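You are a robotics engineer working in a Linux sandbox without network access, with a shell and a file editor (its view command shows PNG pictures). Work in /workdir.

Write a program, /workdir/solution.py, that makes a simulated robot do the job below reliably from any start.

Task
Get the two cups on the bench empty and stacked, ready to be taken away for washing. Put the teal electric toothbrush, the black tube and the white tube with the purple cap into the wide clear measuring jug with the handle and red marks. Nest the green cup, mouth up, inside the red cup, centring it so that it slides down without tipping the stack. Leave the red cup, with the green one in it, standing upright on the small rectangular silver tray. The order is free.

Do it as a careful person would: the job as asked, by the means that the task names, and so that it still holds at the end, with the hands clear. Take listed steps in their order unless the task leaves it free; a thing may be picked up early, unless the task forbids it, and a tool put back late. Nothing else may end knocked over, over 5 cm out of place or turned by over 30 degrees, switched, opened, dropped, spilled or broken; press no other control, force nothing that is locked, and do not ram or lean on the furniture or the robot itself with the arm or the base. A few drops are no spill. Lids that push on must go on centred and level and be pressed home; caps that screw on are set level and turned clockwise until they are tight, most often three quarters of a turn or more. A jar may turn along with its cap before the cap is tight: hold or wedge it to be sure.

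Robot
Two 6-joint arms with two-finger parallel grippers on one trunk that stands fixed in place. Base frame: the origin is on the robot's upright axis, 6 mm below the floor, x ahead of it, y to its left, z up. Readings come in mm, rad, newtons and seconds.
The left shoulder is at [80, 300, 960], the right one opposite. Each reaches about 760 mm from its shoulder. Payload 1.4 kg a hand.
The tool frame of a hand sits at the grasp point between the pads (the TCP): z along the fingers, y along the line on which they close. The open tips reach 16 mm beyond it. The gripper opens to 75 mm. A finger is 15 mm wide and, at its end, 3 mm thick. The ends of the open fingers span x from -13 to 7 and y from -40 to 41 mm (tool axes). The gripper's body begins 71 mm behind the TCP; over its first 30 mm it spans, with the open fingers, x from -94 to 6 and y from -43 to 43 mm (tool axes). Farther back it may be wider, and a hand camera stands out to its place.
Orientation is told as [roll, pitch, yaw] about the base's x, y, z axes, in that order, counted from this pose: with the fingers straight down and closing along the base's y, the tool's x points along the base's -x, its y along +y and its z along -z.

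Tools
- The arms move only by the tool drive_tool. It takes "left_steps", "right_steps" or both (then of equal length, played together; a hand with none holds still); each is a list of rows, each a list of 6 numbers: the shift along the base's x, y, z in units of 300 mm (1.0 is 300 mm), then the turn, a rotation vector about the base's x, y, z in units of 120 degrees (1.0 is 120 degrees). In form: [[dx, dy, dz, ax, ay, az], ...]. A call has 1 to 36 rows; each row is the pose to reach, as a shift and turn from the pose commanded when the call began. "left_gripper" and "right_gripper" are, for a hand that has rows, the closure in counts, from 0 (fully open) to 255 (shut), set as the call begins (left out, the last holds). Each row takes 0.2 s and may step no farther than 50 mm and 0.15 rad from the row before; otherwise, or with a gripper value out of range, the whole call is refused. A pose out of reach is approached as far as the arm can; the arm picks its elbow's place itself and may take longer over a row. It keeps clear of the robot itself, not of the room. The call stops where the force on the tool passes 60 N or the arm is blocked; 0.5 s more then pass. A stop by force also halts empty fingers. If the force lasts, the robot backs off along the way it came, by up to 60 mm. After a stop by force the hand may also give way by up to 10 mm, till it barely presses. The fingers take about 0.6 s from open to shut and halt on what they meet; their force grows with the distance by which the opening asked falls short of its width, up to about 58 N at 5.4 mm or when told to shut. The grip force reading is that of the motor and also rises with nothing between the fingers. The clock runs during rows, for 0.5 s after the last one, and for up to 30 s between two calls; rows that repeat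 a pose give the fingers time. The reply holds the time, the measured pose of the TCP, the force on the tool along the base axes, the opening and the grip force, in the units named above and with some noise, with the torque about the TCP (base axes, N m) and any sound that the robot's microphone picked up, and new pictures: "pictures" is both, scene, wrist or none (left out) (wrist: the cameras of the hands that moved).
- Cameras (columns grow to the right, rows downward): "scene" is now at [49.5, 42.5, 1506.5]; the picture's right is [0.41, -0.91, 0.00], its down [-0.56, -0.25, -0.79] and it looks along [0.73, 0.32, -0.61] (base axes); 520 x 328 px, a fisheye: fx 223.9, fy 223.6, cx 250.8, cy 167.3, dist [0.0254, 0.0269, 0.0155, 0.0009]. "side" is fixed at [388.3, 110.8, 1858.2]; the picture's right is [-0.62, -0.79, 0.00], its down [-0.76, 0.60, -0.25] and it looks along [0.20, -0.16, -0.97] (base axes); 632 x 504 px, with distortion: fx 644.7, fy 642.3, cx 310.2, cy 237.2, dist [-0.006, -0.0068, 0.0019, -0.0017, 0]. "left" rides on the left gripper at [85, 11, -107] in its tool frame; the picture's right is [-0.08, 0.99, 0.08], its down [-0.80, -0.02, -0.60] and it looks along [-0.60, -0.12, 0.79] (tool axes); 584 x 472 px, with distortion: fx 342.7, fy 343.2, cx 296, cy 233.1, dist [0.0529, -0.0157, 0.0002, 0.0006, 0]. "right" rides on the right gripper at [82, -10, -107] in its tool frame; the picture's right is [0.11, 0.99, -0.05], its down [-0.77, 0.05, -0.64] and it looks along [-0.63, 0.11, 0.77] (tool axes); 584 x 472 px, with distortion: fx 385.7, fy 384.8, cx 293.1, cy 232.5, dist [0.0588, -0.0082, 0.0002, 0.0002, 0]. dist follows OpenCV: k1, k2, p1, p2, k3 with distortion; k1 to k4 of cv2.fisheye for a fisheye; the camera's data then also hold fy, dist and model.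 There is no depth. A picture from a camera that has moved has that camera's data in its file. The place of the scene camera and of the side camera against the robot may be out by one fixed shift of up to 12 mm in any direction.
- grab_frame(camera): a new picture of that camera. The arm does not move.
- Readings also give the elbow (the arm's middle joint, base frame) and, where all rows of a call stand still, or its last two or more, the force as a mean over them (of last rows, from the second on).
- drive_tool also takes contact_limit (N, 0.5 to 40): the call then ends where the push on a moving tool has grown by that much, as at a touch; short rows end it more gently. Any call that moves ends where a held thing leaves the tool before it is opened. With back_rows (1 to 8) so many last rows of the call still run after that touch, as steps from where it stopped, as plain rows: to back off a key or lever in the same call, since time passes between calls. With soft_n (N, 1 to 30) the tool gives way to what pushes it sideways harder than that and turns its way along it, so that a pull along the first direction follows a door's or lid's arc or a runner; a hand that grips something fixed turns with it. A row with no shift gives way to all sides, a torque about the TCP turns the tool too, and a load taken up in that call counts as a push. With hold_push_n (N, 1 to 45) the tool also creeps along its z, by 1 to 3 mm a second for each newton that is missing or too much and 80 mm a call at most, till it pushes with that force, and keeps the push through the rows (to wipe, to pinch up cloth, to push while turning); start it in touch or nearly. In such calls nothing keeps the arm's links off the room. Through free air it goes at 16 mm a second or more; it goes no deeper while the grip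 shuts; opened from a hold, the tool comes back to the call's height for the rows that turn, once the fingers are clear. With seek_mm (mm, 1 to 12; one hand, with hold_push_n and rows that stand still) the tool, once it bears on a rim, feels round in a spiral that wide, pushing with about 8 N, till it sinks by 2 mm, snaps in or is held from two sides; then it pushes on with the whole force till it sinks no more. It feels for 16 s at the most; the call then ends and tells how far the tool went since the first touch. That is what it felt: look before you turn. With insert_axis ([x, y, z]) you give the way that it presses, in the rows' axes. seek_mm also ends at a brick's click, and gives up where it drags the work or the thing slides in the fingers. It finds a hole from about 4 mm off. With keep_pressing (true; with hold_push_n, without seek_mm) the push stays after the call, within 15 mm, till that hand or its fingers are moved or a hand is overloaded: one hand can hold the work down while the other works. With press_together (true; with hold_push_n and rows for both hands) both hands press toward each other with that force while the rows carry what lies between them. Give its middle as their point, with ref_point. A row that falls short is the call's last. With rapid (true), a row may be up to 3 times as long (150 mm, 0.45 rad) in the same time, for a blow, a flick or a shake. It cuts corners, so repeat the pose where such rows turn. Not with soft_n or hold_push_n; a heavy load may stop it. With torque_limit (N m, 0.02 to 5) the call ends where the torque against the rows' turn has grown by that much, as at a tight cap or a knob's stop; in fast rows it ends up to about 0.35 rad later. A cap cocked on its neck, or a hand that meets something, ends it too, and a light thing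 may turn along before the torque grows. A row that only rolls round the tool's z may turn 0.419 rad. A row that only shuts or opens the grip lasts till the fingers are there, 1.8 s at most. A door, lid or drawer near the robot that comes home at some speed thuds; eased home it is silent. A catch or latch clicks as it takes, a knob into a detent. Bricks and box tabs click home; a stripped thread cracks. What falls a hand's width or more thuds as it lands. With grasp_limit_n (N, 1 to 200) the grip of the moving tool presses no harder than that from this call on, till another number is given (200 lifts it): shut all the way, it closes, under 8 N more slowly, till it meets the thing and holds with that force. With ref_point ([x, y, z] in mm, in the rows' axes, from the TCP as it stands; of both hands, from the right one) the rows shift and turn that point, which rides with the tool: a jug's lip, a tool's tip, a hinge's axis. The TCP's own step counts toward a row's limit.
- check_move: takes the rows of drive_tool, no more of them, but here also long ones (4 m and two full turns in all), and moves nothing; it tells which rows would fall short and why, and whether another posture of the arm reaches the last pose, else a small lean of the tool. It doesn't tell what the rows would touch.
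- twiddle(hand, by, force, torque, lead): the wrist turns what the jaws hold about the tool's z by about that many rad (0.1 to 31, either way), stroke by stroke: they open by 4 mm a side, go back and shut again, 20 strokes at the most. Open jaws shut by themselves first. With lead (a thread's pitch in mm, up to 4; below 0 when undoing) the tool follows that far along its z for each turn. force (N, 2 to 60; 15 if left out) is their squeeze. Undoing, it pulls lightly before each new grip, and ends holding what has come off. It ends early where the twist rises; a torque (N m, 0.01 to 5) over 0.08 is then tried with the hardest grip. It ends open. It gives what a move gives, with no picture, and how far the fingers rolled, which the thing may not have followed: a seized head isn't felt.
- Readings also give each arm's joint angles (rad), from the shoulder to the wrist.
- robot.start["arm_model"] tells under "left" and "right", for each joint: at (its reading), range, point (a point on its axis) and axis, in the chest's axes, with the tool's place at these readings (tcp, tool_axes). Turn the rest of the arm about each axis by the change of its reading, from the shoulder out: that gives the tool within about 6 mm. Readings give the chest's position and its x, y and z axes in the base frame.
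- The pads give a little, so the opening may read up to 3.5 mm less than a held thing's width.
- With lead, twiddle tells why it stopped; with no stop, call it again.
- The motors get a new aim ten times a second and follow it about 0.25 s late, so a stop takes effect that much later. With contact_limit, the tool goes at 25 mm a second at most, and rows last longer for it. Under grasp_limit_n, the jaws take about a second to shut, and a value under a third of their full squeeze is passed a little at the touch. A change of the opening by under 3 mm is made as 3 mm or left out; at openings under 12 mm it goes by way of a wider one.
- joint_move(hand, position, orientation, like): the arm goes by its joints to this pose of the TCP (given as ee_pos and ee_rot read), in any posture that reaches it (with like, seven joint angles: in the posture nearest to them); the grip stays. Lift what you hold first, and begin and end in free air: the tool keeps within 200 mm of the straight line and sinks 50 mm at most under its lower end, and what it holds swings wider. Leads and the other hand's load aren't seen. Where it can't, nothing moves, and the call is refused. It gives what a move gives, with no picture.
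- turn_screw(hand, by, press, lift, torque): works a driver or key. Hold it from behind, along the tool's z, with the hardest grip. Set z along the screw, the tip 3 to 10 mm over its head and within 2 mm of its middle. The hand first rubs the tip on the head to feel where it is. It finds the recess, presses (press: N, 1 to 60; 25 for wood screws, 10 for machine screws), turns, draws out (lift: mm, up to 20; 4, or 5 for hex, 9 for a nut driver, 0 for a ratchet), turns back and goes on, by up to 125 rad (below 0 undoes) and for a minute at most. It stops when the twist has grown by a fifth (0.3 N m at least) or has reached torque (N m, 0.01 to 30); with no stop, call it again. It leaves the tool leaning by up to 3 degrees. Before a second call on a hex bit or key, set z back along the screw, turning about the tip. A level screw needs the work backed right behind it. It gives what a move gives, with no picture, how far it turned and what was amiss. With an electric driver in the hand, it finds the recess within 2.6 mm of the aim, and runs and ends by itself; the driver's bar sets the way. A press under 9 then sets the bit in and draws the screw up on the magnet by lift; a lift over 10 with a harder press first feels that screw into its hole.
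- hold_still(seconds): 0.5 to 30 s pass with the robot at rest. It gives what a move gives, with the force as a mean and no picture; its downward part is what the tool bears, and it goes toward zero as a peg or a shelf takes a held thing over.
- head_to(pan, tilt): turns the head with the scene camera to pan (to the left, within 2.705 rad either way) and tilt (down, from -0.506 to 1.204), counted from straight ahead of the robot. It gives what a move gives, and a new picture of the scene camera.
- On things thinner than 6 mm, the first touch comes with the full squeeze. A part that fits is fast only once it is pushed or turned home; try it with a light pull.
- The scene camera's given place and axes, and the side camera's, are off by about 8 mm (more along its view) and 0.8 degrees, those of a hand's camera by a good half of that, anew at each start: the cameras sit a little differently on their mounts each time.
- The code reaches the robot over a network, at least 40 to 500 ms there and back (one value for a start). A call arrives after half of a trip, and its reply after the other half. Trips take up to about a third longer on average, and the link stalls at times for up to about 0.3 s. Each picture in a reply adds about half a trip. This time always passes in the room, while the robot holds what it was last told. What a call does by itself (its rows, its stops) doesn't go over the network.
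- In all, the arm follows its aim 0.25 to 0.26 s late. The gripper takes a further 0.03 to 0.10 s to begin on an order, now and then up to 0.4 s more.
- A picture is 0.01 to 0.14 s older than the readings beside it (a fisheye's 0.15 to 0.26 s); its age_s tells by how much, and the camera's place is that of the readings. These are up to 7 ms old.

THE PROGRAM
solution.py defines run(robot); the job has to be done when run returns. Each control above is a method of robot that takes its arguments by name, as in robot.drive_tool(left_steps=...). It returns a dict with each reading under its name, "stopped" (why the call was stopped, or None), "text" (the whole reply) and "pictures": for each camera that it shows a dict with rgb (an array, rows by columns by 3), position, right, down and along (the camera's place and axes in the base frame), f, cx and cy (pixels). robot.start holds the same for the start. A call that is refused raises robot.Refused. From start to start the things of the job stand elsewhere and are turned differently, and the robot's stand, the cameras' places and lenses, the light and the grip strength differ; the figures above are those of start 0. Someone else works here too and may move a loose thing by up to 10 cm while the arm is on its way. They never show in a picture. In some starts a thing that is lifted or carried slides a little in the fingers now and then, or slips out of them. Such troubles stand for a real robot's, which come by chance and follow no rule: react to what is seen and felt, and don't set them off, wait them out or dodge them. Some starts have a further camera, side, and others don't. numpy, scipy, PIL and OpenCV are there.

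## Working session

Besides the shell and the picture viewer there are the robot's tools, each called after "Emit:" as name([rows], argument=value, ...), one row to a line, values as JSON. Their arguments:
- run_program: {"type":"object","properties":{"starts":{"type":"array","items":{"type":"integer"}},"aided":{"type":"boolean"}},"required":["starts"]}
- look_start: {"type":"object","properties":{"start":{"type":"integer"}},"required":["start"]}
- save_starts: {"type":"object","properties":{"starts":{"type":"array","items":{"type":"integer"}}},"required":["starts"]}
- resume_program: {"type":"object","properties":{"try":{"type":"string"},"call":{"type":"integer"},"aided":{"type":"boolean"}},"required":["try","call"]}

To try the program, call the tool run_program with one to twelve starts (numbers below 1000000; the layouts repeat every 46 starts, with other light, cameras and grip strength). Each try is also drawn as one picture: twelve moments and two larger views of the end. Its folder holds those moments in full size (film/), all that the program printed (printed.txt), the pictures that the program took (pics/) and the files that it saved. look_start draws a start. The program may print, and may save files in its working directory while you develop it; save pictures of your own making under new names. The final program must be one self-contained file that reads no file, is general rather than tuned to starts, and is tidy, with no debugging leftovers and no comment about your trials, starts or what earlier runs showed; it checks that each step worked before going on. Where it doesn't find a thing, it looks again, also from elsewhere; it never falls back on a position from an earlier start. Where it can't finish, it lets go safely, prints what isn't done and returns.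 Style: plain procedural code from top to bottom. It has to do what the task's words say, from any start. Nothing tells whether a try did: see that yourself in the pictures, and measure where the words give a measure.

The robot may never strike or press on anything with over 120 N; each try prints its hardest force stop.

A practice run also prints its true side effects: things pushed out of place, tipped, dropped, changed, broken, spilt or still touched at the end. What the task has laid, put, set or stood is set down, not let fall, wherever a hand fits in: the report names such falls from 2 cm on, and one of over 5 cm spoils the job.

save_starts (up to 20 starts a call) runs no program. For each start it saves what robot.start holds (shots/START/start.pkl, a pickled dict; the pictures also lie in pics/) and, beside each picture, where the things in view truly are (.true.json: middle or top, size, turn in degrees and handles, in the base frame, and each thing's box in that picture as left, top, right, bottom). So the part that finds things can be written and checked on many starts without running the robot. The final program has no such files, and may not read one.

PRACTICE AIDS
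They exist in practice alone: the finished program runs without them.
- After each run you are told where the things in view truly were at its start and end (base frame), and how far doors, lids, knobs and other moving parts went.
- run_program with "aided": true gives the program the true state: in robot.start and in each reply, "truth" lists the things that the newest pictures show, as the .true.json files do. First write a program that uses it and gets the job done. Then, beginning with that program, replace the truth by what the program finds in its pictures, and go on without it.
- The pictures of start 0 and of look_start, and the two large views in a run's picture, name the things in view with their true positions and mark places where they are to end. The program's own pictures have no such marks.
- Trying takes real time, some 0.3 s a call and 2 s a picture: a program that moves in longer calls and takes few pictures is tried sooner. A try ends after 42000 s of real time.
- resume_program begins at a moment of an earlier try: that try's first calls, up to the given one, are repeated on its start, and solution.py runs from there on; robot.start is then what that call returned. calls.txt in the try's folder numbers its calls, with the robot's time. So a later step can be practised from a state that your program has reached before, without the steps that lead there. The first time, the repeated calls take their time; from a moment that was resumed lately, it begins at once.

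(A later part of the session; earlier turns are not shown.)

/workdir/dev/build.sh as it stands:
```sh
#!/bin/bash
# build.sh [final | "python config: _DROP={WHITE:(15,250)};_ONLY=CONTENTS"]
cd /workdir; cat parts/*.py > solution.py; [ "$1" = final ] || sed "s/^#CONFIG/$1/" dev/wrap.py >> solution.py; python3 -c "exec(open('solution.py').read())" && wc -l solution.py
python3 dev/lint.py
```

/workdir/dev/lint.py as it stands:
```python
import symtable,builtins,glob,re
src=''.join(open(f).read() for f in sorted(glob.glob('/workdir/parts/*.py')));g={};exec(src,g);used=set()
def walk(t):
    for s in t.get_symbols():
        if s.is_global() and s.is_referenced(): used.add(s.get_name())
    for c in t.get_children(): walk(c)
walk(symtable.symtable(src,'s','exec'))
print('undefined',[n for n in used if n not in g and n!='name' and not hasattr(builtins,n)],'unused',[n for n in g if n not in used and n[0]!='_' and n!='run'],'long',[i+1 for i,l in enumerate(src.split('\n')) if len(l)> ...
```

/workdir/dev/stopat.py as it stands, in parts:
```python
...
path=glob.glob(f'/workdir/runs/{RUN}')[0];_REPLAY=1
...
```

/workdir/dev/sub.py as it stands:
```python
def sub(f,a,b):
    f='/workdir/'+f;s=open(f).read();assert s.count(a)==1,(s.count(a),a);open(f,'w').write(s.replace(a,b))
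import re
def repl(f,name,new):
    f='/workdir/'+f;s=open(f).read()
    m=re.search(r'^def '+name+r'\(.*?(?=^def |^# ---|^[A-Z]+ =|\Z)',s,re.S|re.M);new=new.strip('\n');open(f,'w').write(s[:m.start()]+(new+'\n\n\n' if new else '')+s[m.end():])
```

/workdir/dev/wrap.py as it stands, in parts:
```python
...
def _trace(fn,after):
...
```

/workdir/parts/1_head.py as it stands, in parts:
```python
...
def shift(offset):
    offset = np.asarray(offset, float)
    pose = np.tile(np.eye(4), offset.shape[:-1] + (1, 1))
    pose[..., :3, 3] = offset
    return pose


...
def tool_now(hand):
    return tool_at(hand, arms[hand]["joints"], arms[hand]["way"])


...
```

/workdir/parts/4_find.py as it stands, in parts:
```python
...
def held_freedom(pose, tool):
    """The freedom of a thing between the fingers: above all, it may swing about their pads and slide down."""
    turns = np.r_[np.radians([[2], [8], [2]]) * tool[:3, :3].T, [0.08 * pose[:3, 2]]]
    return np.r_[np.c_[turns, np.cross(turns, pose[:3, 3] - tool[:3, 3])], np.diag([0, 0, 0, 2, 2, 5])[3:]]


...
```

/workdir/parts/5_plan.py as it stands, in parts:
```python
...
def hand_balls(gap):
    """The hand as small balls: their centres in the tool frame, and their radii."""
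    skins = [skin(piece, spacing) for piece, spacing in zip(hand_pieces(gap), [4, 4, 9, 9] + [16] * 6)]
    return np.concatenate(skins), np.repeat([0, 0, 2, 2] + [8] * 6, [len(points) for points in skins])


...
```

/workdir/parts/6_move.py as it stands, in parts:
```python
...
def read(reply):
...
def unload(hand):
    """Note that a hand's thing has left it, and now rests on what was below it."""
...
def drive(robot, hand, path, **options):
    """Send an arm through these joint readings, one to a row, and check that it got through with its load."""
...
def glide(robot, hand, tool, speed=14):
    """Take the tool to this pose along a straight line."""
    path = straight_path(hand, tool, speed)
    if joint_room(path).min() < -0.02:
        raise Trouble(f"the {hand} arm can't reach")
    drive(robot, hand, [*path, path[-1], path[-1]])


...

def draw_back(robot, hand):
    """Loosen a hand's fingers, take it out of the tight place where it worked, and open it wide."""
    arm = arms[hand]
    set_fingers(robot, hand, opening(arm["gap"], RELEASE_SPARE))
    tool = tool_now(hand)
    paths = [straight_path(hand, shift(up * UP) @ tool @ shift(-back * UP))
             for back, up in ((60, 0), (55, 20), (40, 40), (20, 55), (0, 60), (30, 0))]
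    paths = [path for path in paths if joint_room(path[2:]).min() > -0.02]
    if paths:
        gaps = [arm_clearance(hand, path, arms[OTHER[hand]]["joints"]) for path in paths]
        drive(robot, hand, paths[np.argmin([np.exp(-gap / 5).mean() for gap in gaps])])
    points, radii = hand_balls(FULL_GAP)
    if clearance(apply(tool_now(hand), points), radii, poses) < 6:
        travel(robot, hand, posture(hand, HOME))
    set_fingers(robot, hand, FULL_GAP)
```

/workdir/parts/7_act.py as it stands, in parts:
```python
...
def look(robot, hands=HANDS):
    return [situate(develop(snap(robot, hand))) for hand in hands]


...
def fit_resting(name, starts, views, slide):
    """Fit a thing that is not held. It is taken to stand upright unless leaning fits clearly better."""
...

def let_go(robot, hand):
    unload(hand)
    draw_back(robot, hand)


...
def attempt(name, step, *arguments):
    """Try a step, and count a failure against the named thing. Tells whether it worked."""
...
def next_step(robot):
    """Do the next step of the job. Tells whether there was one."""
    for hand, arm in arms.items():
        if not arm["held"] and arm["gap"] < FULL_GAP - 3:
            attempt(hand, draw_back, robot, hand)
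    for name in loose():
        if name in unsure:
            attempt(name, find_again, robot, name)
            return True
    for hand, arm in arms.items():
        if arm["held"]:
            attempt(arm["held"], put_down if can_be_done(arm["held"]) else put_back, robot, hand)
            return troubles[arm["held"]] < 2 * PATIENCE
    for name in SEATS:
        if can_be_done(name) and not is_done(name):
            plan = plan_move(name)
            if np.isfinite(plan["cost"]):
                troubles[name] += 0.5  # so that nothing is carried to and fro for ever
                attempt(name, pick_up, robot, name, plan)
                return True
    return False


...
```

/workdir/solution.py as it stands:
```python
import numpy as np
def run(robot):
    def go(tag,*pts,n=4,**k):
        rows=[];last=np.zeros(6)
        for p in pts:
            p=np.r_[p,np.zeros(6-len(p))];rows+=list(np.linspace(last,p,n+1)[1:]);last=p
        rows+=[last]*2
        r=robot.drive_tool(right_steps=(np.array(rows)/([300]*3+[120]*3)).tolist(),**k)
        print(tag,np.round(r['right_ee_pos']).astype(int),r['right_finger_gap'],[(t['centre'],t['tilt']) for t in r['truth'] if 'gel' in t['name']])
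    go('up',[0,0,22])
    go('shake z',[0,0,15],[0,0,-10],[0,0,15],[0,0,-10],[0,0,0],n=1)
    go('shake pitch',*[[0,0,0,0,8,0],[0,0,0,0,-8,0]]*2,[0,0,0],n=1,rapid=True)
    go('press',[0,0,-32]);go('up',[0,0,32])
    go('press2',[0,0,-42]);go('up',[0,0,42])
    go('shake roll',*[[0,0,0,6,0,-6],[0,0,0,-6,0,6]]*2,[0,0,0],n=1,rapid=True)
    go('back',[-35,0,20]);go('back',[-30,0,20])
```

```bash
cd /workdir && cat > /tmp/e.py <<'EOF'
import sys; sys.path.insert(0,'dev')
from sub import *
sub('parts/6_move.py','''def draw_back(robot, hand):
    """Loosen a hand's fingers, take it out of the tight place where it worked, and open it wide."""
''','''def back_out(robot, hand):
    """Loosen a hand's fingers, and take it out of the tight place where it worked."""
''')
sub('parts/6_move.py','''        drive(robot, hand, paths[np.argmin([np.exp(-gap / 5).mean() for gap in gaps])])
    points, radii = hand_balls(FULL_GAP)
''','''        drive(robot, hand, paths[np.argmin([np.exp(-gap / 5).mean() for gap in gaps])])


def open_wide(robot, hand):
    points, radii = hand_balls(FULL_GAP)
''')
sub('parts/7_act.py','''def let_go(robot, hand):
    unload(hand)
    draw_back(robot, hand)
''','''def came_along(hand, name, views):
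    """Whether a thing that was let go has stayed with the hand."""
    carried = tool_now(hand) @ np.linalg.inv(arms[hand]["hold"])
    score = fit(name, carried, views, held_freedom(carried, tool_now(hand)))[1]
    return score > max(SURE[name], fit_resting(name, [poses[name]], views, 2.5)[1])


def let_go(robot, hand):
    """Leave the held thing where it is. A tube whose thin end clings to a finger is pushed off against its seat."""
    name, tool = arms[hand]["held"], tool_now(hand)
    unload(hand)
    back_out(robot, hand)
    if name in TUBES and came_along(hand, name, look(robot)):
        for depth in (0, 20):
            glide(robot, hand, shift(-depth * UP) @ tool, 8)
        back_out(robot, hand)
    open_wide(robot, hand)
''')
sub('parts/7_act.py','''            attempt(hand, draw_back, robot, hand)
''','''            if attempt(hand, back_out, robot, hand):
                attempt(hand, open_wide, robot, hand)
''')
EOF
python3 /tmp/e.py; grep -n "draw_back" parts/* dev/*.py; cat dev/wrap.py; cat dev/off.py | sed -n 1,200p | grep -n "def " ; cat dev/stopat.py
```

```text
# ================================================================ development wrapper
import pickle, time, traceback
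np.set_printoptions(precision=1, suppress=True, linewidth=200)
_TN={'electric toothbrush':BRUSH,'face wash tube':BLACK,'hair gel tube':WHITE,'rinse mug':GREEN,'red cup':RED,'measuring jug':JUG,'jewellery tray':TRAY}
_T={};_LOG=[]
def _keep(name,kw,r):
    _LOG.append((name,kw,{**r,'pictures':{c:{**p,'rgb':cv2.imencode('.png',np.asarray(p['rgb']))[1]} for c,p in (r.get('pictures') or {}).items()}}))
    for t in r.get('truth') or []:
        if t['name'] in _TN: _T[_TN[t['name']]]=t
_DROP={};_ONLY=None
#CONFIG
_drop={}
def _inject(rb,kw):
    h='left' if 'left_steps' in kw else 'right';n=arms[h]['held']
    if n not in _drop or h+'_gripper' in kw: return None
    rows=np.array(kw[h+'_steps']);d=np.cumsum(norm(np.diff(np.r_[[[0]*6],rows][:,:3],axis=0)))*300
    if d[-1]<_drop[n]: _drop[n]-=d[-1];return None
    k=int(np.argmax(d>=_drop.pop(n)));r=rb.drive_tool(**{h+'_steps':rows[:k+1].tolist()})
    f=lambda r:[(t['centre'],t['tilt'],round(t['foot_top_z'][0]-room['bench'])) for t in r.get('truth') or [] if _TN.get(t['name'])==n]
    a=f(r);r=rb.drive_tool(**{h+'_steps':[[0]*6]*10,h+'_gripper':round(255*(1-min(arms[h]['gap']+14,75)/75))})
    print('DROP',n,a,'->',f(r),f'@{len(_LOG)}')
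    R=Rotation.from_rotvec(np.radians(rows[:,3:]*120));rest=np.c_[rows[:,:3]-rows[k,:3],np.degrees((R*R[k].inv()).as_rotvec())/120][k:]
    return {**rb.drive_tool(**{h+'_steps':rest.tolist()}),h+'_finger_gap':0}
class _Robot:
    def __init__(s,r): s.r=r;s.start=r.start;s.Refused=r.Refused;_keep('start',{},r.start)
    def __getattr__(s,n):
        def call(**kw):
            r=(_inject(s.r,kw) if n=='drive_tool' and '_REPLAY' not in globals() else None) or getattr(s.r,n)(**kw);_keep(n,kw,r)
            if r.get('stopped') or 'reach' in r['text']: print(len(_LOG)-1,'STOP',r.get('stopped'),[l for l in r['text'].split('\n') if 'reach' in l or 'force' in l])
            return r
        return call
def _err(n,p):
    c=(p@[0,0,height(n)/2,1])[:3];s=f'{n[:5]} {c} tilt {tilt(p):.1f}'
    if n in _T:
        t=_T[n];d=c-t['centre']
        if n==JUG: d[:2]+=14*np.array([np.cos(np.radians(t['yaw'])),np.sin(np.radians(t['yaw']))])
        s+=f" err {d-room.get('_g',0)} ttilt {t['tilt']}"
        if n in TUBES: s+=f" dyaw {(np.degrees(np.arctan2(p[1,0],p[0,0]))-t['yaw']+90)%180-90:.0f}"
    return s
def _desc(T):
    z=T[:3,2];return f"{T[:3,3]} h{np.degrees(np.arctan2(z[1],z[0])):.0f} p{np.degrees(np.arccos(-z[2])):.0f}"
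_depth=[0]
def _trace(fn,after):
    f=globals()[fn]
    def g(*a,**k):
        _depth[0]+=fn in('best_fit','fit_resting')
        try: r=f(*a,**k)
        finally: _depth[0]-=fn in('best_fit','fit_resting')
        s=after(r,*a)
        if s: print(f'{len(_LOG)-1} [{time.process_time():.0f}] {fn}',s)
        return r
    globals()[fn]=g
def _gauge(r,*a):
    if RED in _T and RED in poses and GREEN in poses: room['_g']=np.mean([on_axis(poses[n],height(n)/2)-_T[n]['centre'] for n in CUPS],0)
    return f"bench {room['bench']:.1f} gauge {room.get('_g')}"
_trace('calibrate',lambda r,v:str(r))
_trace('survey',_gauge)
for _f in('best_fit','fit_resting'): _trace(_f,lambda r,n,s,v,*a:not _depth[0] and r[0] is not None and f'{_err(n,r[0])} score {r[1]:.2f} moved {distance(r[0],s[0]):.1f} views {len(v)}')
_trace('plan_move',lambda r,n:f"======== {n} {r['hand']} cost {r['cost']:.1f} width {r['width']:.0f} {_desc(poses[n]@r['hold'])} stop {r['stop'] and r['stop'][0][0][:2,3]}")
_trace('set_fingers',lambda r,rb,h,g,*a:g<74 and f"{h} {g:.0f} -> {arms[h]['gap']} F {_LOG[-1][2][h+'_grip_force']}")
def _miss(r,rb,h,*a):
    e=step_between(forward(h,arms[h]['goal']),forward(h,arms[h]['joints']))
    return norm(e[3:])>(6 if r is None else 2) and f"{h} miss {e[3:]} {np.degrees(e[:3])} lead {np.degrees(arms[h]['lead']-LEAD).mean(0)} F {_LOG[-1][2].get(h+'_ft_force')}"
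for _f in('settle','glide','travel'): _trace(_f,_miss)
_trace('check_hold',lambda r,h,v,m:f"{r} gap {arms[h]['gap']} hold {_desc(arms[h]['hold'])}")
_trace('green_rise',lambda r,v:r is not None and f'{r}')
def print(*a,_p=print): _p(*a,*([f'@{len(_LOG)-1}'] if a[0]=='Trouble:' else []))
_run=run
def run(robot):
    _T.clear();_LOG.clear();room.clear()
    rng=np.random.default_rng(int(abs(sum(robot.start['left_ee_pos']))*10+abs(sum(robot.start['right_ee_pos']))*1e5))
    _drop.update({n:rng.uniform(*a) for n,a in _DROP.items()})
    if _ONLY:
        global can_be_done
        can_be_done=lambda n,_c=can_be_done:n in _ONLY and _c(n)
    import io,contextlib
    with contextlib.redirect_stdout(io.StringIO()) as out:
        try: _run(_Robot(robot))
        except Exception: print('CRASH',traceback.format_exc()[-700:].replace('\n',' | '))
    if '_REPLAY' not in globals():
        pickle.dump(_LOG,open('log.pkl','wb'));open('trace.txt','w').write(out.getvalue())
        print('\n'.join(l[:700] for l in out.getvalue().split('\n') if l and not l[0].isdigit()))
    else: print(out.getvalue())
8:def true_poses(T):
13:def rd(r):
19:def survey_views(path,dev=True):
29:def draw(v,P,s=2,crop=None,size=150):
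40:def dense_views(st):
50:def load_fits(run):
57:def enter(f):
60:def middle(n): return on_axis(poses[n],height(n)/2)
61:def turned_up(v,im):
63:def cached(run):
67:def state(run,call):
"""exec after setting RUN, CALL, FUNC: replays the run's own program until FUNC is called at/after CALL; pickles the state"""
import sys,pickle,glob
RUN,CALL,FUNC=sys.argv[1],int(sys.argv[2]),sys.argv[3]
path=glob.glob(f'/workdir/runs/{RUN}')[0];_REPLAY=1
exec(compile(open(path+'/solution.py').read(),'solution.py','exec'))
LOG=pickle.load(open(path+'/log.pkl','rb'))
def _dec(r): return {**r,'pictures':{c:{**p,'rgb':cv2.imdecode(p['rgb'],-1)} for c,p in r['pictures'].items()}}
class Fake:
    Refused=KeyError
    def __init__(s): s.i=0;s.start=_dec(LOG[0][2])
    def __getattr__(s,n):
        def call(**kw):
            s.i+=1;assert LOG[s.i][0]==n,(s.i,n);return _dec(LOG[s.i][2])
        return call
_orig=globals()[FUNC]
def _g(*a,**k):
    if len(_LOG)-1>=CALL:
        pickle.dump(dict(arms=arms,poses=poses,room=room,unsure=unsure,troubles=troubles,args=[x for x in a if not isinstance(x,_Robot)],truth=_T),open(f'{path}/state{CALL}.pkl','wb'));raise SystemExit
    return _orig(*a,**k)
globals()[FUNC]=_g
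run(Fake())
```

```bash
cd /workdir && python3 - <<'EOF'
s=open('dev/wrap.py').read()
s=s.replace("_trace('green_rise'","_trace('came_along',lambda r,h,n,v:f\"{r} {fit(n,tool_now(h)@np.linalg.inv(arms[h]['hold']),v,held_freedom(poses[n],tool_now(h)))[1]:.2f}\")\n_trace('green_rise'")
open('dev/wrap.py','w').write(s)
EOF
dev/build.sh; df -h /workdir | tail -1; du -sh runs
```

```text
1760 solution.py
undefined [] unused ['build_edges'] long []
/dev/vda        252G   12G   70G  15% /
11G	runs
```

Emit:
run_program(starts=[59,61,64,65,66,67,68,69,70,71], aided=true)

```text
start 59: the program ran to its end; ended at 1146 s after 418 calls; force stops 0; side effects: none; picture: runs/036_start59/film.png
truly, at the start (base frame, mm): electric toothbrush middle [569.0, -48.0, 936.0], turned 75.0 degrees; measuring jug middle [585.0, -326.0, 900.0], turned -91.0 degrees; face wash tube middle [703.0, -123.0, 927.0], turned 82.0 degrees; hair gel tube middle [516.0, -137.0, 890.0], turned 89.0 degrees; rinse mug middle [569.0, -48.0, 870.0], turned 75.0 degrees; red cup middle [703.0, -123.0, 875.0], turned 82.0 degrees; jewellery tray middle [578.0, 141.0, 835.0], turned -35.0 degrees; gold bangle middle [623.0, 325.0, 832.0], turned 86.0 degrees; silver locket middle [629.0, 405.0, 833.0], turned 86.0 degrees; wide middle drawer middle [600.0, -180.0, 724.0], slid to 0.0 (shut 0.0, open 240.0); polish drawer middle [638.0, 321.0, 705.0], slid to 0.0 (shut 0.0, open 240.0); lipstick cap middle [696.0, -352.0, 879.0], turned -112.0 degrees; lipstick middle [696.0, -352.0, 861.0], turned -112.0 degrees; toothbrush head middle [576.0, -50.0, 1032.0], turned to 0.0 degrees (shut 0.0, open 360.0); wax tin middle [785.0, -217.0, 860.0], turned -103.0 degrees; brush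 drawer middle [638.0, 321.0, 555.0], slid to 0.0 (shut 0.0, open 240.0)
truly, at the end (base frame, mm): electric toothbrush middle [583.0, -287.0, 935.0], turned 39.0 degrees; measuring jug middle [585.0, -326.0, 900.0], turned -91.0 degrees; face wash tube middle [570.0, -324.0, 926.0], turned 132.0 degrees; hair gel tube middle [612.0, -311.0, 894.0], turned 100.0 degrees; rinse mug middle [568.0, 151.0, 879.0], turned 112.0 degrees; red cup middle [568.0, 152.0, 879.0], turned 111.0 degrees; jewellery tray middle [581.0, 144.0, 835.0], turned -35.0 degrees; toothbrush head middle [588.0, -293.0, 1031.0], turned to -0.0 degrees (shut 0.0, open 360.0); gold bangle middle [623.0, 325.0, 832.0], turned 86.0 degrees; silver locket middle [629.0, 405.0, 833.0], turned 86.0 degrees; lipstick cap middle [696.0, -352.0, 879.0], turned -112.0 degrees; lipstick middle [696.0, -352.0, 861.0], turned -112.0 degrees
truly, parts that move: wide middle drawer slides from 0 (shut) to 240 (open) mm: 0 at the start, 0 to 0 on the way, 0 at the end; polish drawer slides from 0 (shut) to 240 (open) mm: 0 at the start, 0 to 0 on the way, 0 at the end; toothbrush head turns from 0 (shut) to 360 (open) degrees: 0 at the start, 0 to 0 on the way, -0 at the end; brush drawer slides from 0 (shut) to 240 (open) mm: 0 at the start, 0 to 0 on the way, 0 at the end; toothbrush button slides from 0 (shut) to 3 (open) mm: -0 at the start, -0 to -0 on the way, -0 at the end; hair dryer switch turns from 0 (shut) to 50 (open) degrees: -0 at the start, -0 to -0 on the way, -0 at the end; wax heat dial turns from 0 (shut) to 140 (open) degrees: 0 at the start, 0 to 0 on the way, 0 at the end; roller heater switch turns from 0 (shut) to 50 (open) degrees: -0 at the start, -0 to -0 on the way, -0 at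 the end
Trouble: the red cup doesn't go in @251
Done.

start 61: the program ran to its end; ended at 1130 s after 436 calls; force stops 0; side effects: none; picture: runs/036_start61/film.png
truly, at the start (base frame, mm): electric toothbrush middle [544.0, -25.0, 936.0], turned 91.0 degrees; measuring jug middle [665.0, -267.0, 900.0], turned -82.0 degrees; face wash tube middle [655.0, -5.0, 928.0], turned 92.0 degrees; hair gel tube middle [596.0, -145.0, 890.0], turned 2.0 degrees; rinse mug middle [544.0, -25.0, 871.0], turned 91.0 degrees; red cup middle [655.0, -5.0, 876.0], turned 92.0 degrees; jewellery tray middle [625.0, 298.0, 836.0], turned -106.0 degrees; gold bangle middle [626.0, 439.0, 833.0], turned 88.0 degrees; polish drawer middle [604.0, 437.0, 706.0], slid to 36.9 (shut 0.0, open 240.0); silver locket middle [628.0, 519.0, 834.0], turned 88.0 degrees; hair roller middle [566.0, -504.0, 702.0], turned -87.0 degrees; toothbrush head middle [551.0, -25.0, 1033.0], turned to 0.0 degrees (shut 0.0, open 360.0); hair roller middle [557.0, -553.0, 700.0], turned -92.0 degrees; wide middle drawer middle [626.0, -67.0, 724.0], slid to 0.0 (shut 0.0, open 240.0); roller drawer middle [570.0, -568.0, 706.0], slid to 42.0 (shut 0.0, open 240.0); lipstick cap middle [742.0, -172.0, 879.0], turned -52.0 degrees
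truly, at the end (base frame, mm): electric toothbrush middle [646.0, -234.0, 935.0], turned 35.0 degrees; measuring jug middle [665.0, -267.0, 900.0], turned -82.0 degrees; face wash tube middle [648.0, -274.0, 927.0], turned 137.0 degrees; hair gel tube middle [685.0, -257.0, 894.0], turned -77.0 degrees; rinse mug middle [628.0, 299.0, 880.0], turned 131.0 degrees; red cup middle [628.0, 300.0, 880.0], turned 134.0 degrees; jewellery tray middle [625.0, 297.0, 836.0], turned -107.0 degrees; toothbrush head middle [651.0, -240.0, 1032.0], turned to 0.0 degrees (shut 0.0, open 360.0); gold bangle middle [626.0, 439.0, 833.0], turned 88.0 degrees; silver locket middle [628.0, 519.0, 834.0], turned 88.0 degrees
truly, parts that move: polish drawer slides from 0 (shut) to 240 (open) mm: 36.9 at the start, 36.9 to 36.9 on the way, 36.9 at the end; toothbrush head turns from 0 (shut) to 360 (open) degrees: 0 at the start, 0 to 0 on the way, 0 at the end; wide middle drawer slides from 0 (shut) to 240 (open) mm: 0 at the start, 0 to 0 on the way, 0 at the end; roller drawer slides from 0 (shut) to 240 (open) mm: 42 at the start, 42 to 42 on the way, 42 at the end; toothbrush button slides from 0 (shut) to 3 (open) mm: -0 at the start, -0 to -0 on the way, -0 at the end; wax heat dial turns from 0 (shut) to 140 (open) degrees: 0 at the start, 0 to 0 on the way, 0 at the end; hair dryer switch turns from 0 (shut) to 50 (open) degrees: -0 at the start, -0 to -0 on the way, -0 at the end; cleaner start button slides from 0 (shut) to 3 (open) mm: -0 at the start, -0 to -0 on the way, -0 at the end
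Trouble: the black tube slipped out of the fingers @218
Done.

start 64: the program ran to its end; ended at 1092 s after 456 calls; force stops 0; side effects: none; picture: runs/036_start64/film.png
truly, at the start (base frame, mm): electric toothbrush middle [564.0, 96.0, 932.0], turned 101.0 degrees; measuring jug middle [589.0, -158.0, 896.0], turned 151.0 degrees; face wash tube middle [689.0, 105.0, 924.0], turned 108.0 degrees; hair gel tube middle [581.0, 12.0, 886.0], turned -39.0 degrees; rinse mug middle [564.0, 96.0, 866.0], turned 101.0 degrees; red cup middle [689.0, 105.0, 871.0], turned 108.0 degrees; jewellery tray middle [670.0, 246.0, 832.0], turned -122.0 degrees; gold bangle middle [620.0, 431.0, 829.0], turned 90.0 degrees; toothbrush head middle [572.0, 98.0, 1029.0], turned to 0.0 degrees (shut 0.0, open 360.0); silver locket middle [621.0, 510.0, 830.0], turned 90.0 degrees; polish drawer middle [636.0, 428.0, 702.0], slid to 0.0 (shut 0.0, open 240.0); wide middle drawer middle [634.0, -75.0, 720.0], slid to 0.0 (shut 0.0, open 240.0); roller drawer middle [606.0, -577.0, 702.0], slid to 27.8 (shut 0.0, open 240.0); lipstick cap middle [785.0, -195.0, 875.0], turned -90.0 degrees; lipstick middle [785.0, -195.0, 857.0], turned -90.0 degrees; lip pencil middle [577.0, 317.0, 520.0], turned -90.0 degrees
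truly, at the end (base frame, mm): electric toothbrush middle [601.0, -188.0, 931.0], turned 89.0 degrees; measuring jug middle [589.0, -158.0, 896.0], turned 151.0 degrees; face wash tube middle [577.0, -159.0, 923.0], turned -125.0 degrees; hair gel tube middle [620.0, -159.0, 890.0], turned -65.0 degrees; rinse mug middle [663.0, 248.0, 875.0], turned 133.0 degrees; red cup middle [662.0, 248.0, 875.0], turned 134.0 degrees; jewellery tray middle [666.0, 246.0, 832.0], turned -121.0 degrees; toothbrush head middle [608.0, -188.0, 1028.0], turned to 0.0 degrees (shut 0.0, open 360.0); gold bangle middle [620.0, 431.0, 829.0], turned 90.0 degrees; silver locket middle [621.0, 510.0, 830.0], turned 90.0 degrees
truly, parts that move: toothbrush head turns from 0 (shut) to 360 (open) degrees: 0 at the start, 0 to 0 on the way, 0 at the end; polish drawer slides from 0 (shut) to 240 (open) mm: 0 at the start, 0 to 0 on the way, 0 at the end; wide middle drawer slides from 0 (shut) to 240 (open) mm: 0 at the start, 0 to 0 on the way, 0 at the end; roller drawer slides from 0 (shut) to 240 (open) mm: 27.8 at the start, 27.8 to 27.8 on the way, 27.8 at the end; toothbrush button slides from 0 (shut) to 3 (open) mm: -0 at the start, -0 to -0 on the way, -0 at the end; hair dryer switch turns from 0 (shut) to 50 (open) degrees: -0 at the start, -0 to -0 on the way, -0 at the end; wax heat dial turns from 0 (shut) to 140 (open) degrees: 0 at the start, 0 to 0 on the way, 0 at the end; cleaner start button slides from 0 (shut) to 3 (open) mm: -0 at the start, -0 to -0 on the way, -0 at the end
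Trouble: the green cup slipped out of the fingers @365
Done.

start 65: the program ran to its end; ended at 904 s after 319 calls; force stops 0; side effects: none; picture: runs/036_start65/film.png
truly, at the start (base frame, mm): electric toothbrush middle [509.0, -28.0, 928.0], turned 80.0 degrees; measuring jug middle [599.0, -268.0, 892.0], turned -169.0 degrees; face wash tube middle [637.0, -52.0, 919.0], turned 73.0 degrees; hair gel tube middle [538.0, -130.0, 882.0], turned -57.0 degrees; rinse mug middle [509.0, -28.0, 862.0], turned 80.0 degrees; red cup middle [637.0, -52.0, 867.0], turned 73.0 degrees; jewellery tray middle [629.0, 124.0, 827.0], turned -49.0 degrees; gold bangle middle [562.0, 435.0, 824.0], turned 92.0 degrees; hair roller middle [504.0, -461.0, 691.0], turned -92.0 degrees; silver locket middle [559.0, 515.0, 825.0], turned 92.0 degrees; polish drawer middle [577.0, 433.0, 697.0], slid to 0.0 (shut 0.0, open 240.0); hair roller middle [560.0, -510.0, 693.0], turned -83.0 degrees; toothbrush head middle [517.0, -30.0, 1024.0], turned to 0.0 degrees (shut 0.0, open 360.0); red nail tips middle [738.0, -293.0, 833.0], turned -122.0 degrees; lipstick cap middle [731.0, -208.0, 870.0], turned -100.0 degrees; wide middle drawer middle [595.0, -69.0, 716.0], slid to 0.0 (shut 0.0, open 240.0)
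truly, at the end (base frame, mm): electric toothbrush middle [597.0, -284.0, 927.0], turned 112.0 degrees; measuring jug middle [599.0, -268.0, 892.0], turned -169.0 degrees; face wash tube middle [594.0, -249.0, 918.0], turned 48.0 degrees; hair gel tube middle [631.0, -266.0, 886.0], turned -109.0 degrees; rinse mug middle [634.0, 123.0, 871.0], turned 95.0 degrees; red cup middle [634.0, 123.0, 871.0], turned 98.0 degrees; jewellery tray middle [629.0, 124.0, 827.0], turned -49.0 degrees; toothbrush head middle [605.0, -281.0, 1023.0], turned to 0.0 degrees (shut 0.0, open 360.0); gold bangle middle [562.0, 435.0, 824.0], turned 92.0 degrees; silver locket middle [559.0, 515.0, 825.0], turned 92.0 degrees; lipstick cap middle [731.0, -208.0, 870.0], turned -100.0 degrees
truly, parts that move: polish drawer slides from 0 (shut) to 240 (open) mm: 0 at the start, 0 to 0 on the way, 0 at the end; toothbrush head turns from 0 (shut) to 360 (open) degrees: 0 at the start, 0 to 0 on the way, 0 at the end; wide middle drawer slides from 0 (shut) to 240 (open) mm: 0 at the start, 0 to 0 on the way, 0 at the end; toothbrush button slides from 0 (shut) to 3 (open) mm: -0 at the start, -0 to -0 on the way, -0 at the end; hair dryer switch turns from 0 (shut) to 50 (open) degrees: -0 at the start, -0 to -0 on the way, -0 at the end; roller drawer slides from 0 (shut) to 240 (open) mm: 45.9 at the start, 45.9 to 45.9 on the way, 45.9 at the end; wax heat dial turns from 0 (shut) to 140 (open) degrees: 0 at the start, 0 to 0 on the way, 0 at the end; cleaner start button slides from 0 (shut) to 3 (open) mm: -0 at the start, -0 to -0 on the way, -0 at the end
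Done.

start 66: the program ran to its end; ended at 1176 s after 446 calls; force stops 0; side effects: none; picture: runs/036_start66/film.png
truly, at the start (base frame, mm): electric toothbrush middle [563.0, 41.0, 928.0], turned 80.0 degrees; measuring jug middle [648.0, -246.0, 892.0], turned 72.0 degrees; face wash tube middle [698.0, 30.0, 919.0], turned 107.0 degrees; hair gel tube middle [688.0, -64.0, 882.0], turned -177.0 degrees; rinse mug middle [563.0, 41.0, 862.0], turned 80.0 degrees; red cup middle [698.0, 30.0, 867.0], turned 107.0 degrees; jewellery tray middle [647.0, 308.0, 827.0], turned 176.0 degrees; nail polish cap middle [479.0, 334.0, 716.0], turned -86.0 degrees; nail polish cap middle [474.0, 375.0, 716.0], turned -75.0 degrees; nail polish cap middle [470.0, 417.0, 716.0], turned -75.0 degrees; gold bangle middle [570.0, 431.0, 824.0], turned 92.0 degrees; nail polish cap middle [474.0, 456.0, 716.0], turned -87.0 degrees; nail polish middle [523.0, 329.0, 683.0], turned -83.0 degrees; nail polish middle [520.0, 368.0, 683.0], turned -79.0 degrees; polish drawer middle [538.0, 427.0, 698.0], slid to 47.7 (shut 0.0, open 240.0); nail polish middle [521.0, 415.0, 683.0], turned -92.0 degrees
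truly, at the end (base frame, mm): electric toothbrush middle [628.0, -278.0, 927.0], turned 81.0 degrees; measuring jug middle [648.0, -246.0, 892.0], turned 72.0 degrees; face wash tube middle [629.0, -238.0, 918.0], turned -168.0 degrees; hair gel tube middle [659.0, -264.0, 886.0], turned 83.0 degrees; rinse mug middle [656.0, 308.0, 871.0], turned 119.0 degrees; red cup middle [656.0, 308.0, 871.0], turned 152.0 degrees; jewellery tray middle [647.0, 308.0, 827.0], turned 176.0 degrees; toothbrush head middle [635.0, -279.0, 1023.0], turned to 0.0 degrees (shut 0.0, open 360.0); gold bangle middle [570.0, 431.0, 824.0], turned 92.0 degrees; silver locket middle [568.0, 510.0, 825.0], turned 92.0 degrees; lipstick cap middle [734.0, -186.0, 871.0], turned -59.0 degrees; polish drawer middle [538.0, 427.0, 698.0], slid to 47.7 (shut 0.0, open 240.0)
truly, parts that move: polish drawer slides from 0 (shut) to 240 (open) mm: 47.7 at the start, 47.7 to 47.7 on the way, 47.7 at the end; wide middle drawer slides from 0 (shut) to 240 (open) mm: 0 at the start, 0 to 0 on the way, 0 at the end; toothbrush head turns from 0 (shut) to 360 (open) degrees: 0 at the start, 0 to 0 on the way, 0 at the end; toothbrush button slides from 0 (shut) to 3 (open) mm: -0 at the start, -0 to -0 on the way, -0 at the end; hair dryer switch turns from 0 (shut) to 50 (open) degrees: -0 at the start, -0 to -0 on the way, -0 at the end; wax heat dial turns from 0 (shut) to 140 (open) degrees: 0 at the start, 0 to 0 on the way, 0 at the end; cleaner start button slides from 0 (shut) to 3 (open) mm: -0 at the start, -0 to -0 on the way, -0 at the end; roller heater switch turns from 0 (shut) to 50 (open) degrees: -0 at the start, -0 to -0 on the way, -0 at the end
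Done.

start 67: the program ran to its end; ended at 907 s after 366 calls; force stops 0; side effects: none; picture: runs/036_start67/film.png
truly, at the start (base frame, mm): electric toothbrush middle [529.0, -32.0, 928.0], turned 91.0 degrees; measuring jug middle [665.0, -304.0, 892.0], turned -174.0 degrees; face wash tube middle [639.0, -10.0, 919.0], turned 80.0 degrees; hair gel tube middle [604.0, -126.0, 882.0], turned -60.0 degrees; rinse mug middle [529.0, -32.0, 862.0], turned 91.0 degrees; red cup middle [639.0, -10.0, 867.0], turned 80.0 degrees; jewellery tray middle [623.0, 152.0, 827.0], turned -4.0 degrees; gold bangle middle [569.0, 430.0, 824.0], turned 94.0 degrees; silver locket middle [563.0, 510.0, 825.0], turned 94.0 degrees; polish drawer middle [584.0, 429.0, 697.0], slid to 0.0 (shut 0.0, open 240.0); toothbrush head middle [536.0, -32.0, 1024.0], turned to 0.0 degrees (shut 0.0, open 360.0); lipstick cap middle [731.0, -211.0, 871.0], turned -60.0 degrees; lipstick middle [731.0, -211.0, 853.0], turned -60.0 degrees; wide middle drawer middle [620.0, -73.0, 716.0], slid to 0.0 (shut 0.0, open 240.0); water beaker middle [774.0, 297.0, 884.0], turned 94.0 degrees; brush drawer middle [584.0, 429.0, 547.0], slid to 0.0 (shut 0.0, open 240.0)
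truly, at the end (base frame, mm): electric toothbrush middle [677.0, -280.0, 927.0], turned 77.0 degrees; measuring jug middle [665.0, -304.0, 892.0], turned -174.0 degrees; face wash tube middle [662.0, -324.0, 918.0], turned -40.0 degrees; hair gel tube middle [704.0, -312.0, 886.0], turned -121.0 degrees; rinse mug middle [628.0, 152.0, 871.0], turned 100.0 degrees; red cup middle [628.0, 152.0, 871.0], turned 97.0 degrees; jewellery tray middle [622.0, 150.0, 827.0], turned -4.0 degrees; toothbrush head middle [684.0, -282.0, 1023.0], turned to -0.0 degrees (shut 0.0, open 360.0); gold bangle middle [569.0, 430.0, 824.0], turned 94.0 degrees; silver locket middle [563.0, 510.0, 825.0], turned 94.0 degrees; lipstick cap middle [731.0, -211.0, 871.0], turned -60.0 degrees; lipstick middle [731.0, -211.0, 853.0], turned -60.0 degrees
truly, parts that move: polish drawer slides from 0 (shut) to 240 (open) mm: 0 at the start, 0 to 0 on the way, 0 at the end; toothbrush head turns from 0 (shut) to 360 (open) degrees: 0 at the start, 0 to 0 on the way, -0 at the end; wide middle drawer slides from 0 (shut) to 240 (open) mm: 0 at the start, 0 to 0 on the way, 0 at the end; brush drawer slides from 0 (shut) to 240 (open) mm: 0 at the start, 0 to 0 on the way, 0 at the end; roller drawer slides from 0 (shut) to 240 (open) mm: 0 at the start, 0 to 0 on the way, 0 at the end; hair dryer switch turns from 0 (shut) to 50 (open) degrees: -0 at the start, -0 to -0 on the way, -0 at the end; toothbrush button slides from 0 (shut) to 3 (open) mm: -0 at the start, -0 to -0 on the way, -0 at the end; wax heat dial turns from 0 (shut) to 140 (open) degrees: 0 at the start, 0 to 0 on the way, 0 at the end
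Trouble: the black tube doesn't go in @194
Done.

start 68: the program ran to its end; ended at 997 s after 393 calls; force stops 0; side effects: none; picture: runs/036_start68/film.png
truly, at the start (base frame, mm): electric toothbrush middle [541.0, 15.0, 934.0], turned 109.0 degrees; measuring jug middle [658.0, -251.0, 898.0], turned 150.0 degrees; face wash tube middle [669.0, 38.0, 926.0], turned 86.0 degrees; hair gel tube middle [693.0, -121.0, 888.0], turned -84.0 degrees; rinse mug middle [541.0, 15.0, 868.0], turned 109.0 degrees; red cup middle [669.0, 38.0, 873.0], turned 86.0 degrees; jewellery tray middle [667.0, 182.0, 834.0], turned 114.0 degrees; gold bangle middle [584.0, 401.0, 831.0], turned 96.0 degrees; silver locket middle [576.0, 480.0, 832.0], turned 96.0 degrees; polish drawer middle [599.0, 400.0, 704.0], slid to 0.0 (shut 0.0, open 240.0); toothbrush head middle [549.0, 17.0, 1031.0], turned to 0.0 degrees (shut 0.0, open 360.0); wide middle drawer middle [649.0, -100.0, 722.0], slid to 0.0 (shut 0.0, open 240.0); water beaker middle [786.0, 343.0, 891.0], turned 96.0 degrees; lipstick cap middle [776.0, -160.0, 877.0], turned -119.0 degrees; brush drawer middle [599.0, 400.0, 554.0], slid to 0.0 (shut 0.0, open 240.0); lipstick middle [776.0, -160.0, 859.0], turned -119.0 degrees
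truly, at the end (base frame, mm): electric toothbrush middle [652.0, -242.0, 933.0], turned 108.0 degrees; measuring jug middle [658.0, -251.0, 898.0], turned 150.0 degrees; face wash tube middle [658.0, -282.0, 925.0], turned 149.0 degrees; hair gel tube middle [685.0, -250.0, 892.0], turned -86.0 degrees; rinse mug middle [671.0, 185.0, 877.0], turned 128.0 degrees; red cup middle [672.0, 185.0, 877.0], turned 128.0 degrees; jewellery tray middle [672.0, 183.0, 834.0], turned 115.0 degrees; toothbrush head middle [659.0, -240.0, 1030.0], turned to 0.0 degrees (shut 0.0, open 360.0); toothbrush button middle [669.0, -237.0, 925.0], slid to -0.0 (shut 0.0, open 3.0); gold bangle middle [584.0, 401.0, 831.0], turned 96.0 degrees; silver locket middle [576.0, 480.0, 832.0], turned 96.0 degrees
truly, parts that move: polish drawer slides from 0 (shut) to 240 (open) mm: 0 at the start, 0 to 0 on the way, 0 at the end; toothbrush head turns from 0 (shut) to 360 (open) degrees: 0 at the start, 0 to 0 on the way, 0 at the end; wide middle drawer slides from 0 (shut) to 240 (open) mm: 0 at the start, 0 to 0 on the way, 0 at the end; brush drawer slides from 0 (shut) to 240 (open) mm: 0 at the start, 0 to 0 on the way, 0 at the end; toothbrush button slides from 0 (shut) to 3 (open) mm: -0 at the start, -0 to -0 on the way, -0 at the end; hair dryer switch turns from 0 (shut) to 50 (open) degrees: -0 at the start, -0 to -0 on the way, -0 at the end; wax heat dial turns from 0 (shut) to 140 (open) degrees: 0 at the start, 0 to 0 on the way, 0 at the end; cleaner start button slides from 0 (shut) to 3 (open) mm: -0 at the start, -0 to -0 on the way, -0 at the end
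Done.

start 69: the program ran to its end; ended at 1010 s after 393 calls; force stops 0; side effects: none; picture: runs/036_start69/film.png
truly, at the start (base frame, mm): electric toothbrush middle [533.0, 119.0, 937.0], turned 105.0 degrees; measuring jug middle [628.0, -144.0, 901.0], turned 74.0 degrees; face wash tube middle [644.0, 100.0, 928.0], turned 80.0 degrees; hair gel tube middle [524.0, 11.0, 891.0], turned 3.0 degrees; rinse mug middle [533.0, 119.0, 871.0], turned 105.0 degrees; red cup middle [644.0, 100.0, 876.0], turned 80.0 degrees; jewellery tray middle [637.0, 216.0, 836.0], turned -164.0 degrees; gold bangle middle [552.0, 456.0, 833.0], turned 97.0 degrees; toothbrush head middle [541.0, 121.0, 1033.0], turned to 0.0 degrees (shut 0.0, open 360.0); silver locket middle [543.0, 535.0, 834.0], turned 97.0 degrees; polish drawer middle [568.0, 455.0, 707.0], slid to 0.0 (shut 0.0, open 240.0); water beaker middle [753.0, 419.0, 893.0], turned 97.0 degrees; wide middle drawer middle [626.0, -44.0, 725.0], slid to 0.0 (shut 0.0, open 240.0); brush drawer middle [568.0, 455.0, 557.0], slid to 0.0 (shut 0.0, open 240.0); roller drawer middle [686.0, -543.0, 707.0], slid to 0.0 (shut 0.0, open 240.0); red nail tips middle [824.0, -217.0, 842.0], turned -83.0 degrees
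truly, at the end (base frame, mm): electric toothbrush middle [607.0, -142.0, 936.0], turned 68.0 degrees; measuring jug middle [628.0, -144.0, 901.0], turned 74.0 degrees; face wash tube middle [621.0, -185.0, 927.0], turned 6.0 degrees; hair gel tube middle [645.0, -151.0, 895.0], turned -63.0 degrees; rinse mug middle [636.0, 215.0, 880.0], turned 89.0 degrees; red cup middle [636.0, 216.0, 880.0], turned 123.0 degrees; jewellery tray middle [637.0, 216.0, 836.0], turned -164.0 degrees; toothbrush head middle [614.0, -145.0, 1032.0], turned to -0.0 degrees (shut 0.0, open 360.0); toothbrush button middle [624.0, -148.0, 927.0], slid to -0.0 (shut 0.0, open 3.0); gold bangle middle [552.0, 456.0, 833.0], turned 97.0 degrees; silver locket middle [543.0, 535.0, 834.0], turned 97.0 degrees
truly, parts that move: toothbrush head turns from 0 (shut) to 360 (open) degrees: 0 at the start, 0 to 0 on the way, -0 at the end; polish drawer slides from 0 (shut) to 240 (open) mm: 0 at the start, 0 to 0 on the way, 0 at the end; wide middle drawer slides from 0 (shut) to 240 (open) mm: 0 at the start, 0 to 0 on the way, 0 at the end; brush drawer slides from 0 (shut) to 240 (open) mm: 0 at the start, 0 to 0 on the way, 0 at the end; roller drawer slides from 0 (shut) to 240 (open) mm: 0 at the start, 0 to 0 on the way, 0 at the end; toothbrush button slides from 0 (shut) to 3 (open) mm: -0 at the start, -0 to -0 on the way, -0 at the end; hair dryer switch turns from 0 (shut) to 50 (open) degrees: -0 at the start, -0 to -0 on the way, -0 at the end; wax heat dial turns from 0 (shut) to 140 (open) degrees: 0 at the start, 0 to 0 on the way, 0 at the end
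Done.

start 70: the program ran to its end; ended at 1007 s after 345 calls; force stops 0; side effects: rinse mug tipped; picture: runs/036_start70/film.png
truly, at the start (base frame, mm): electric toothbrush middle [518.0, -48.0, 926.0], turned 88.0 degrees; measuring jug middle [603.0, -367.0, 890.0], turned -47.0 degrees; face wash tube middle [653.0, -80.0, 917.0], turned 90.0 degrees; hair gel tube middle [514.0, -131.0, 880.0], turned 3.0 degrees; rinse mug middle [518.0, -48.0, 860.0], turned 88.0 degrees; red cup middle [653.0, -80.0, 865.0], turned 90.0 degrees; jewellery tray middle [532.0, 108.0, 825.0], turned -17.0 degrees; gold bangle middle [590.0, 340.0, 822.0], turned 89.0 degrees; silver locket middle [591.0, 420.0, 823.0], turned 89.0 degrees; polish drawer middle [605.0, 337.0, 695.0], slid to 0.0 (shut 0.0, open 240.0); wide middle drawer middle [594.0, -166.0, 714.0], slid to 0.0 (shut 0.0, open 240.0); toothbrush head middle [526.0, -48.0, 1022.0], turned to 0.0 degrees (shut 0.0, open 360.0); lipstick cap middle [707.0, -339.0, 869.0], turned -76.0 degrees; lipstick middle [707.0, -339.0, 851.0], turned -76.0 degrees; red nail tips middle [766.0, -364.0, 831.0], turned -91.0 degrees; wax tin middle [772.0, -232.0, 850.0], turned -75.0 degrees
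truly, at the end (base frame, mm): electric toothbrush middle [588.0, -338.0, 925.0], turned 55.0 degrees; measuring jug middle [603.0, -368.0, 890.0], turned -45.0 degrees; face wash tube middle [574.0, -378.0, 916.0], turned 122.0 degrees; hair gel tube middle [614.0, -359.0, 884.0], turned -91.0 degrees; rinse mug middle [510.0, 23.0, 856.0], turned 129.0 degrees; red cup middle [539.0, 113.0, 869.0], turned 91.0 degrees; jewellery tray middle [533.0, 110.0, 825.0], turned -16.0 degrees; toothbrush head middle [594.0, -342.0, 1021.0], turned to 0.0 degrees (shut 0.0, open 360.0); gold bangle middle [590.0, 340.0, 822.0], turned 89.0 degrees; silver locket middle [591.0, 420.0, 823.0], turned 89.0 degrees; lipstick cap middle [707.0, -339.0, 869.0], turned -76.0 degrees; lipstick middle [707.0, -339.0, 851.0], turned -76.0 degrees
truly, parts that move: polish drawer slides from 0 (shut) to 240 (open) mm: 0 at the start, 0 to 0 on the way, 0 at the end; wide middle drawer slides from 0 (shut) to 240 (open) mm: 0 at the start, 0 to 0 on the way, 0 at the end; toothbrush head turns from 0 (shut) to 360 (open) degrees: 0 at the start, 0 to 0 on the way, 0 at the end; toothbrush button slides from 0 (shut) to 3 (open) mm: -0 at the start, -0 to -0 on the way, -0 at the end; hair dryer switch turns from 0 (shut) to 50 (open) degrees: -0 at the start, -0 to -0 on the way, -0 at the end; roller heater switch turns from 0 (shut) to 50 (open) degrees: -0 at the start, -0 to -0 on the way, -0 at the end; wax heat dial turns from 0 (shut) to 140 (open) degrees: 0 at the start, 0 to 0 on the way, 0 at the end; cleaner start button slides from 0 (shut) to 3 (open) mm: -0 at the start, -0 to -0 on the way, -0 at the end
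Trouble: the green cup slipped out of the fingers @268
Trouble: the green cup slipped out of the fingers @303
Not done: the green cup in the red cup

start 71: the program ran to its end; ended at 846 s after 331 calls; force stops 0; side effects: none; picture: runs/036_start71/film.png
truly, at the start (base frame, mm): electric toothbrush middle [533.0, 30.0, 925.0], turned 104.0 degrees; measuring jug middle [574.0, -280.0, 889.0], turned 0.0 degrees; face wash tube middle [641.0, -34.0, 917.0], turned 105.0 degrees; hair gel tube middle [511.0, -133.0, 879.0], turned 31.0 degrees; rinse mug middle [533.0, 30.0, 859.0], turned 104.0 degrees; red cup middle [641.0, -34.0, 864.0], turned 105.0 degrees; jewellery tray middle [662.0, 176.0, 825.0], turned -105.0 degrees; gold bangle middle [625.0, 343.0, 822.0], turned 87.0 degrees; silver locket middle [628.0, 422.0, 823.0], turned 87.0 degrees; polish drawer middle [614.0, 341.0, 695.0], slid to 25.3 (shut 0.0, open 240.0); toothbrush head middle [541.0, 32.0, 1022.0], turned to 0.0 degrees (shut 0.0, open 360.0); wide middle drawer middle [614.0, -163.0, 713.0], slid to 0.0 (shut 0.0, open 240.0); hair roller middle [541.0, -551.0, 689.0], turned -88.0 degrees; lipstick cap middle [703.0, -261.0, 868.0], turned -88.0 degrees; lipstick middle [703.0, -261.0, 850.0], turned -88.0 degrees; brush drawer middle [640.0, 339.0, 545.0], slid to 0.0 (shut 0.0, open 240.0)
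truly, at the end (base frame, mm): electric toothbrush middle [553.0, -254.0, 924.0], turned 61.0 degrees; measuring jug middle [574.0, -280.0, 889.0], turned 0.0 degrees; face wash tube middle [547.0, -302.0, 916.0], turned 127.0 degrees; hair gel tube middle [588.0, -279.0, 883.0], turned 90.0 degrees; rinse mug middle [665.0, 171.0, 868.0], turned 133.0 degrees; red cup middle [665.0, 171.0, 868.0], turned 99.0 degrees; jewellery tray middle [662.0, 176.0, 825.0], turned -105.0 degrees; toothbrush head middle [560.0, -258.0, 1021.0], turned to -0.2 degrees (shut 0.0, open 360.0); toothbrush button middle [569.0, -263.0, 916.0], slid to -0.0 (shut 0.0, open 3.0); gold bangle middle [625.0, 343.0, 822.0], turned 87.0 degrees; silver locket middle [628.0, 422.0, 823.0], turned 87.0 degrees; lipstick cap middle [703.0, -261.0, 868.0], turned -88.0 degrees; lipstick middle [703.0, -261.0, 850.0], turned -88.0 degrees
truly, parts that move: polish drawer slides from 0 (shut) to 240 (open) mm: 25.3 at the start, 25.3 to 25.3 on the way, 25.3 at the end; toothbrush head turns from 0 (shut) to 360 (open) degrees: 0 at the start, -0.2 to 0 on the way, -0.2 at the end; wide middle drawer slides from 0 (shut) to 240 (open) mm: 0 at the start, 0 to 0 on the way, 0 at the end; brush drawer slides from 0 (shut) to 240 (open) mm: 0 at the start, 0 to 0 on the way, 0 at the end; extractor timer turns from 0 (shut) to 180 (open) degrees: 0 at the start, 0 to 0 on the way, 0 at the end; toothbrush button slides from 0 (shut) to 3 (open) mm: -0 at the start, -0 to -0 on the way, -0 at the end; hair dryer switch turns from 0 (shut) to 50 (open) degrees: -0 at the start, -0 to -0 on the way, -0 at the end; cleaner start button slides from 0 (shut) to 3 (open) mm: -0 at the start, -0 to -0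 on the way, -0 at the end
Done.
```

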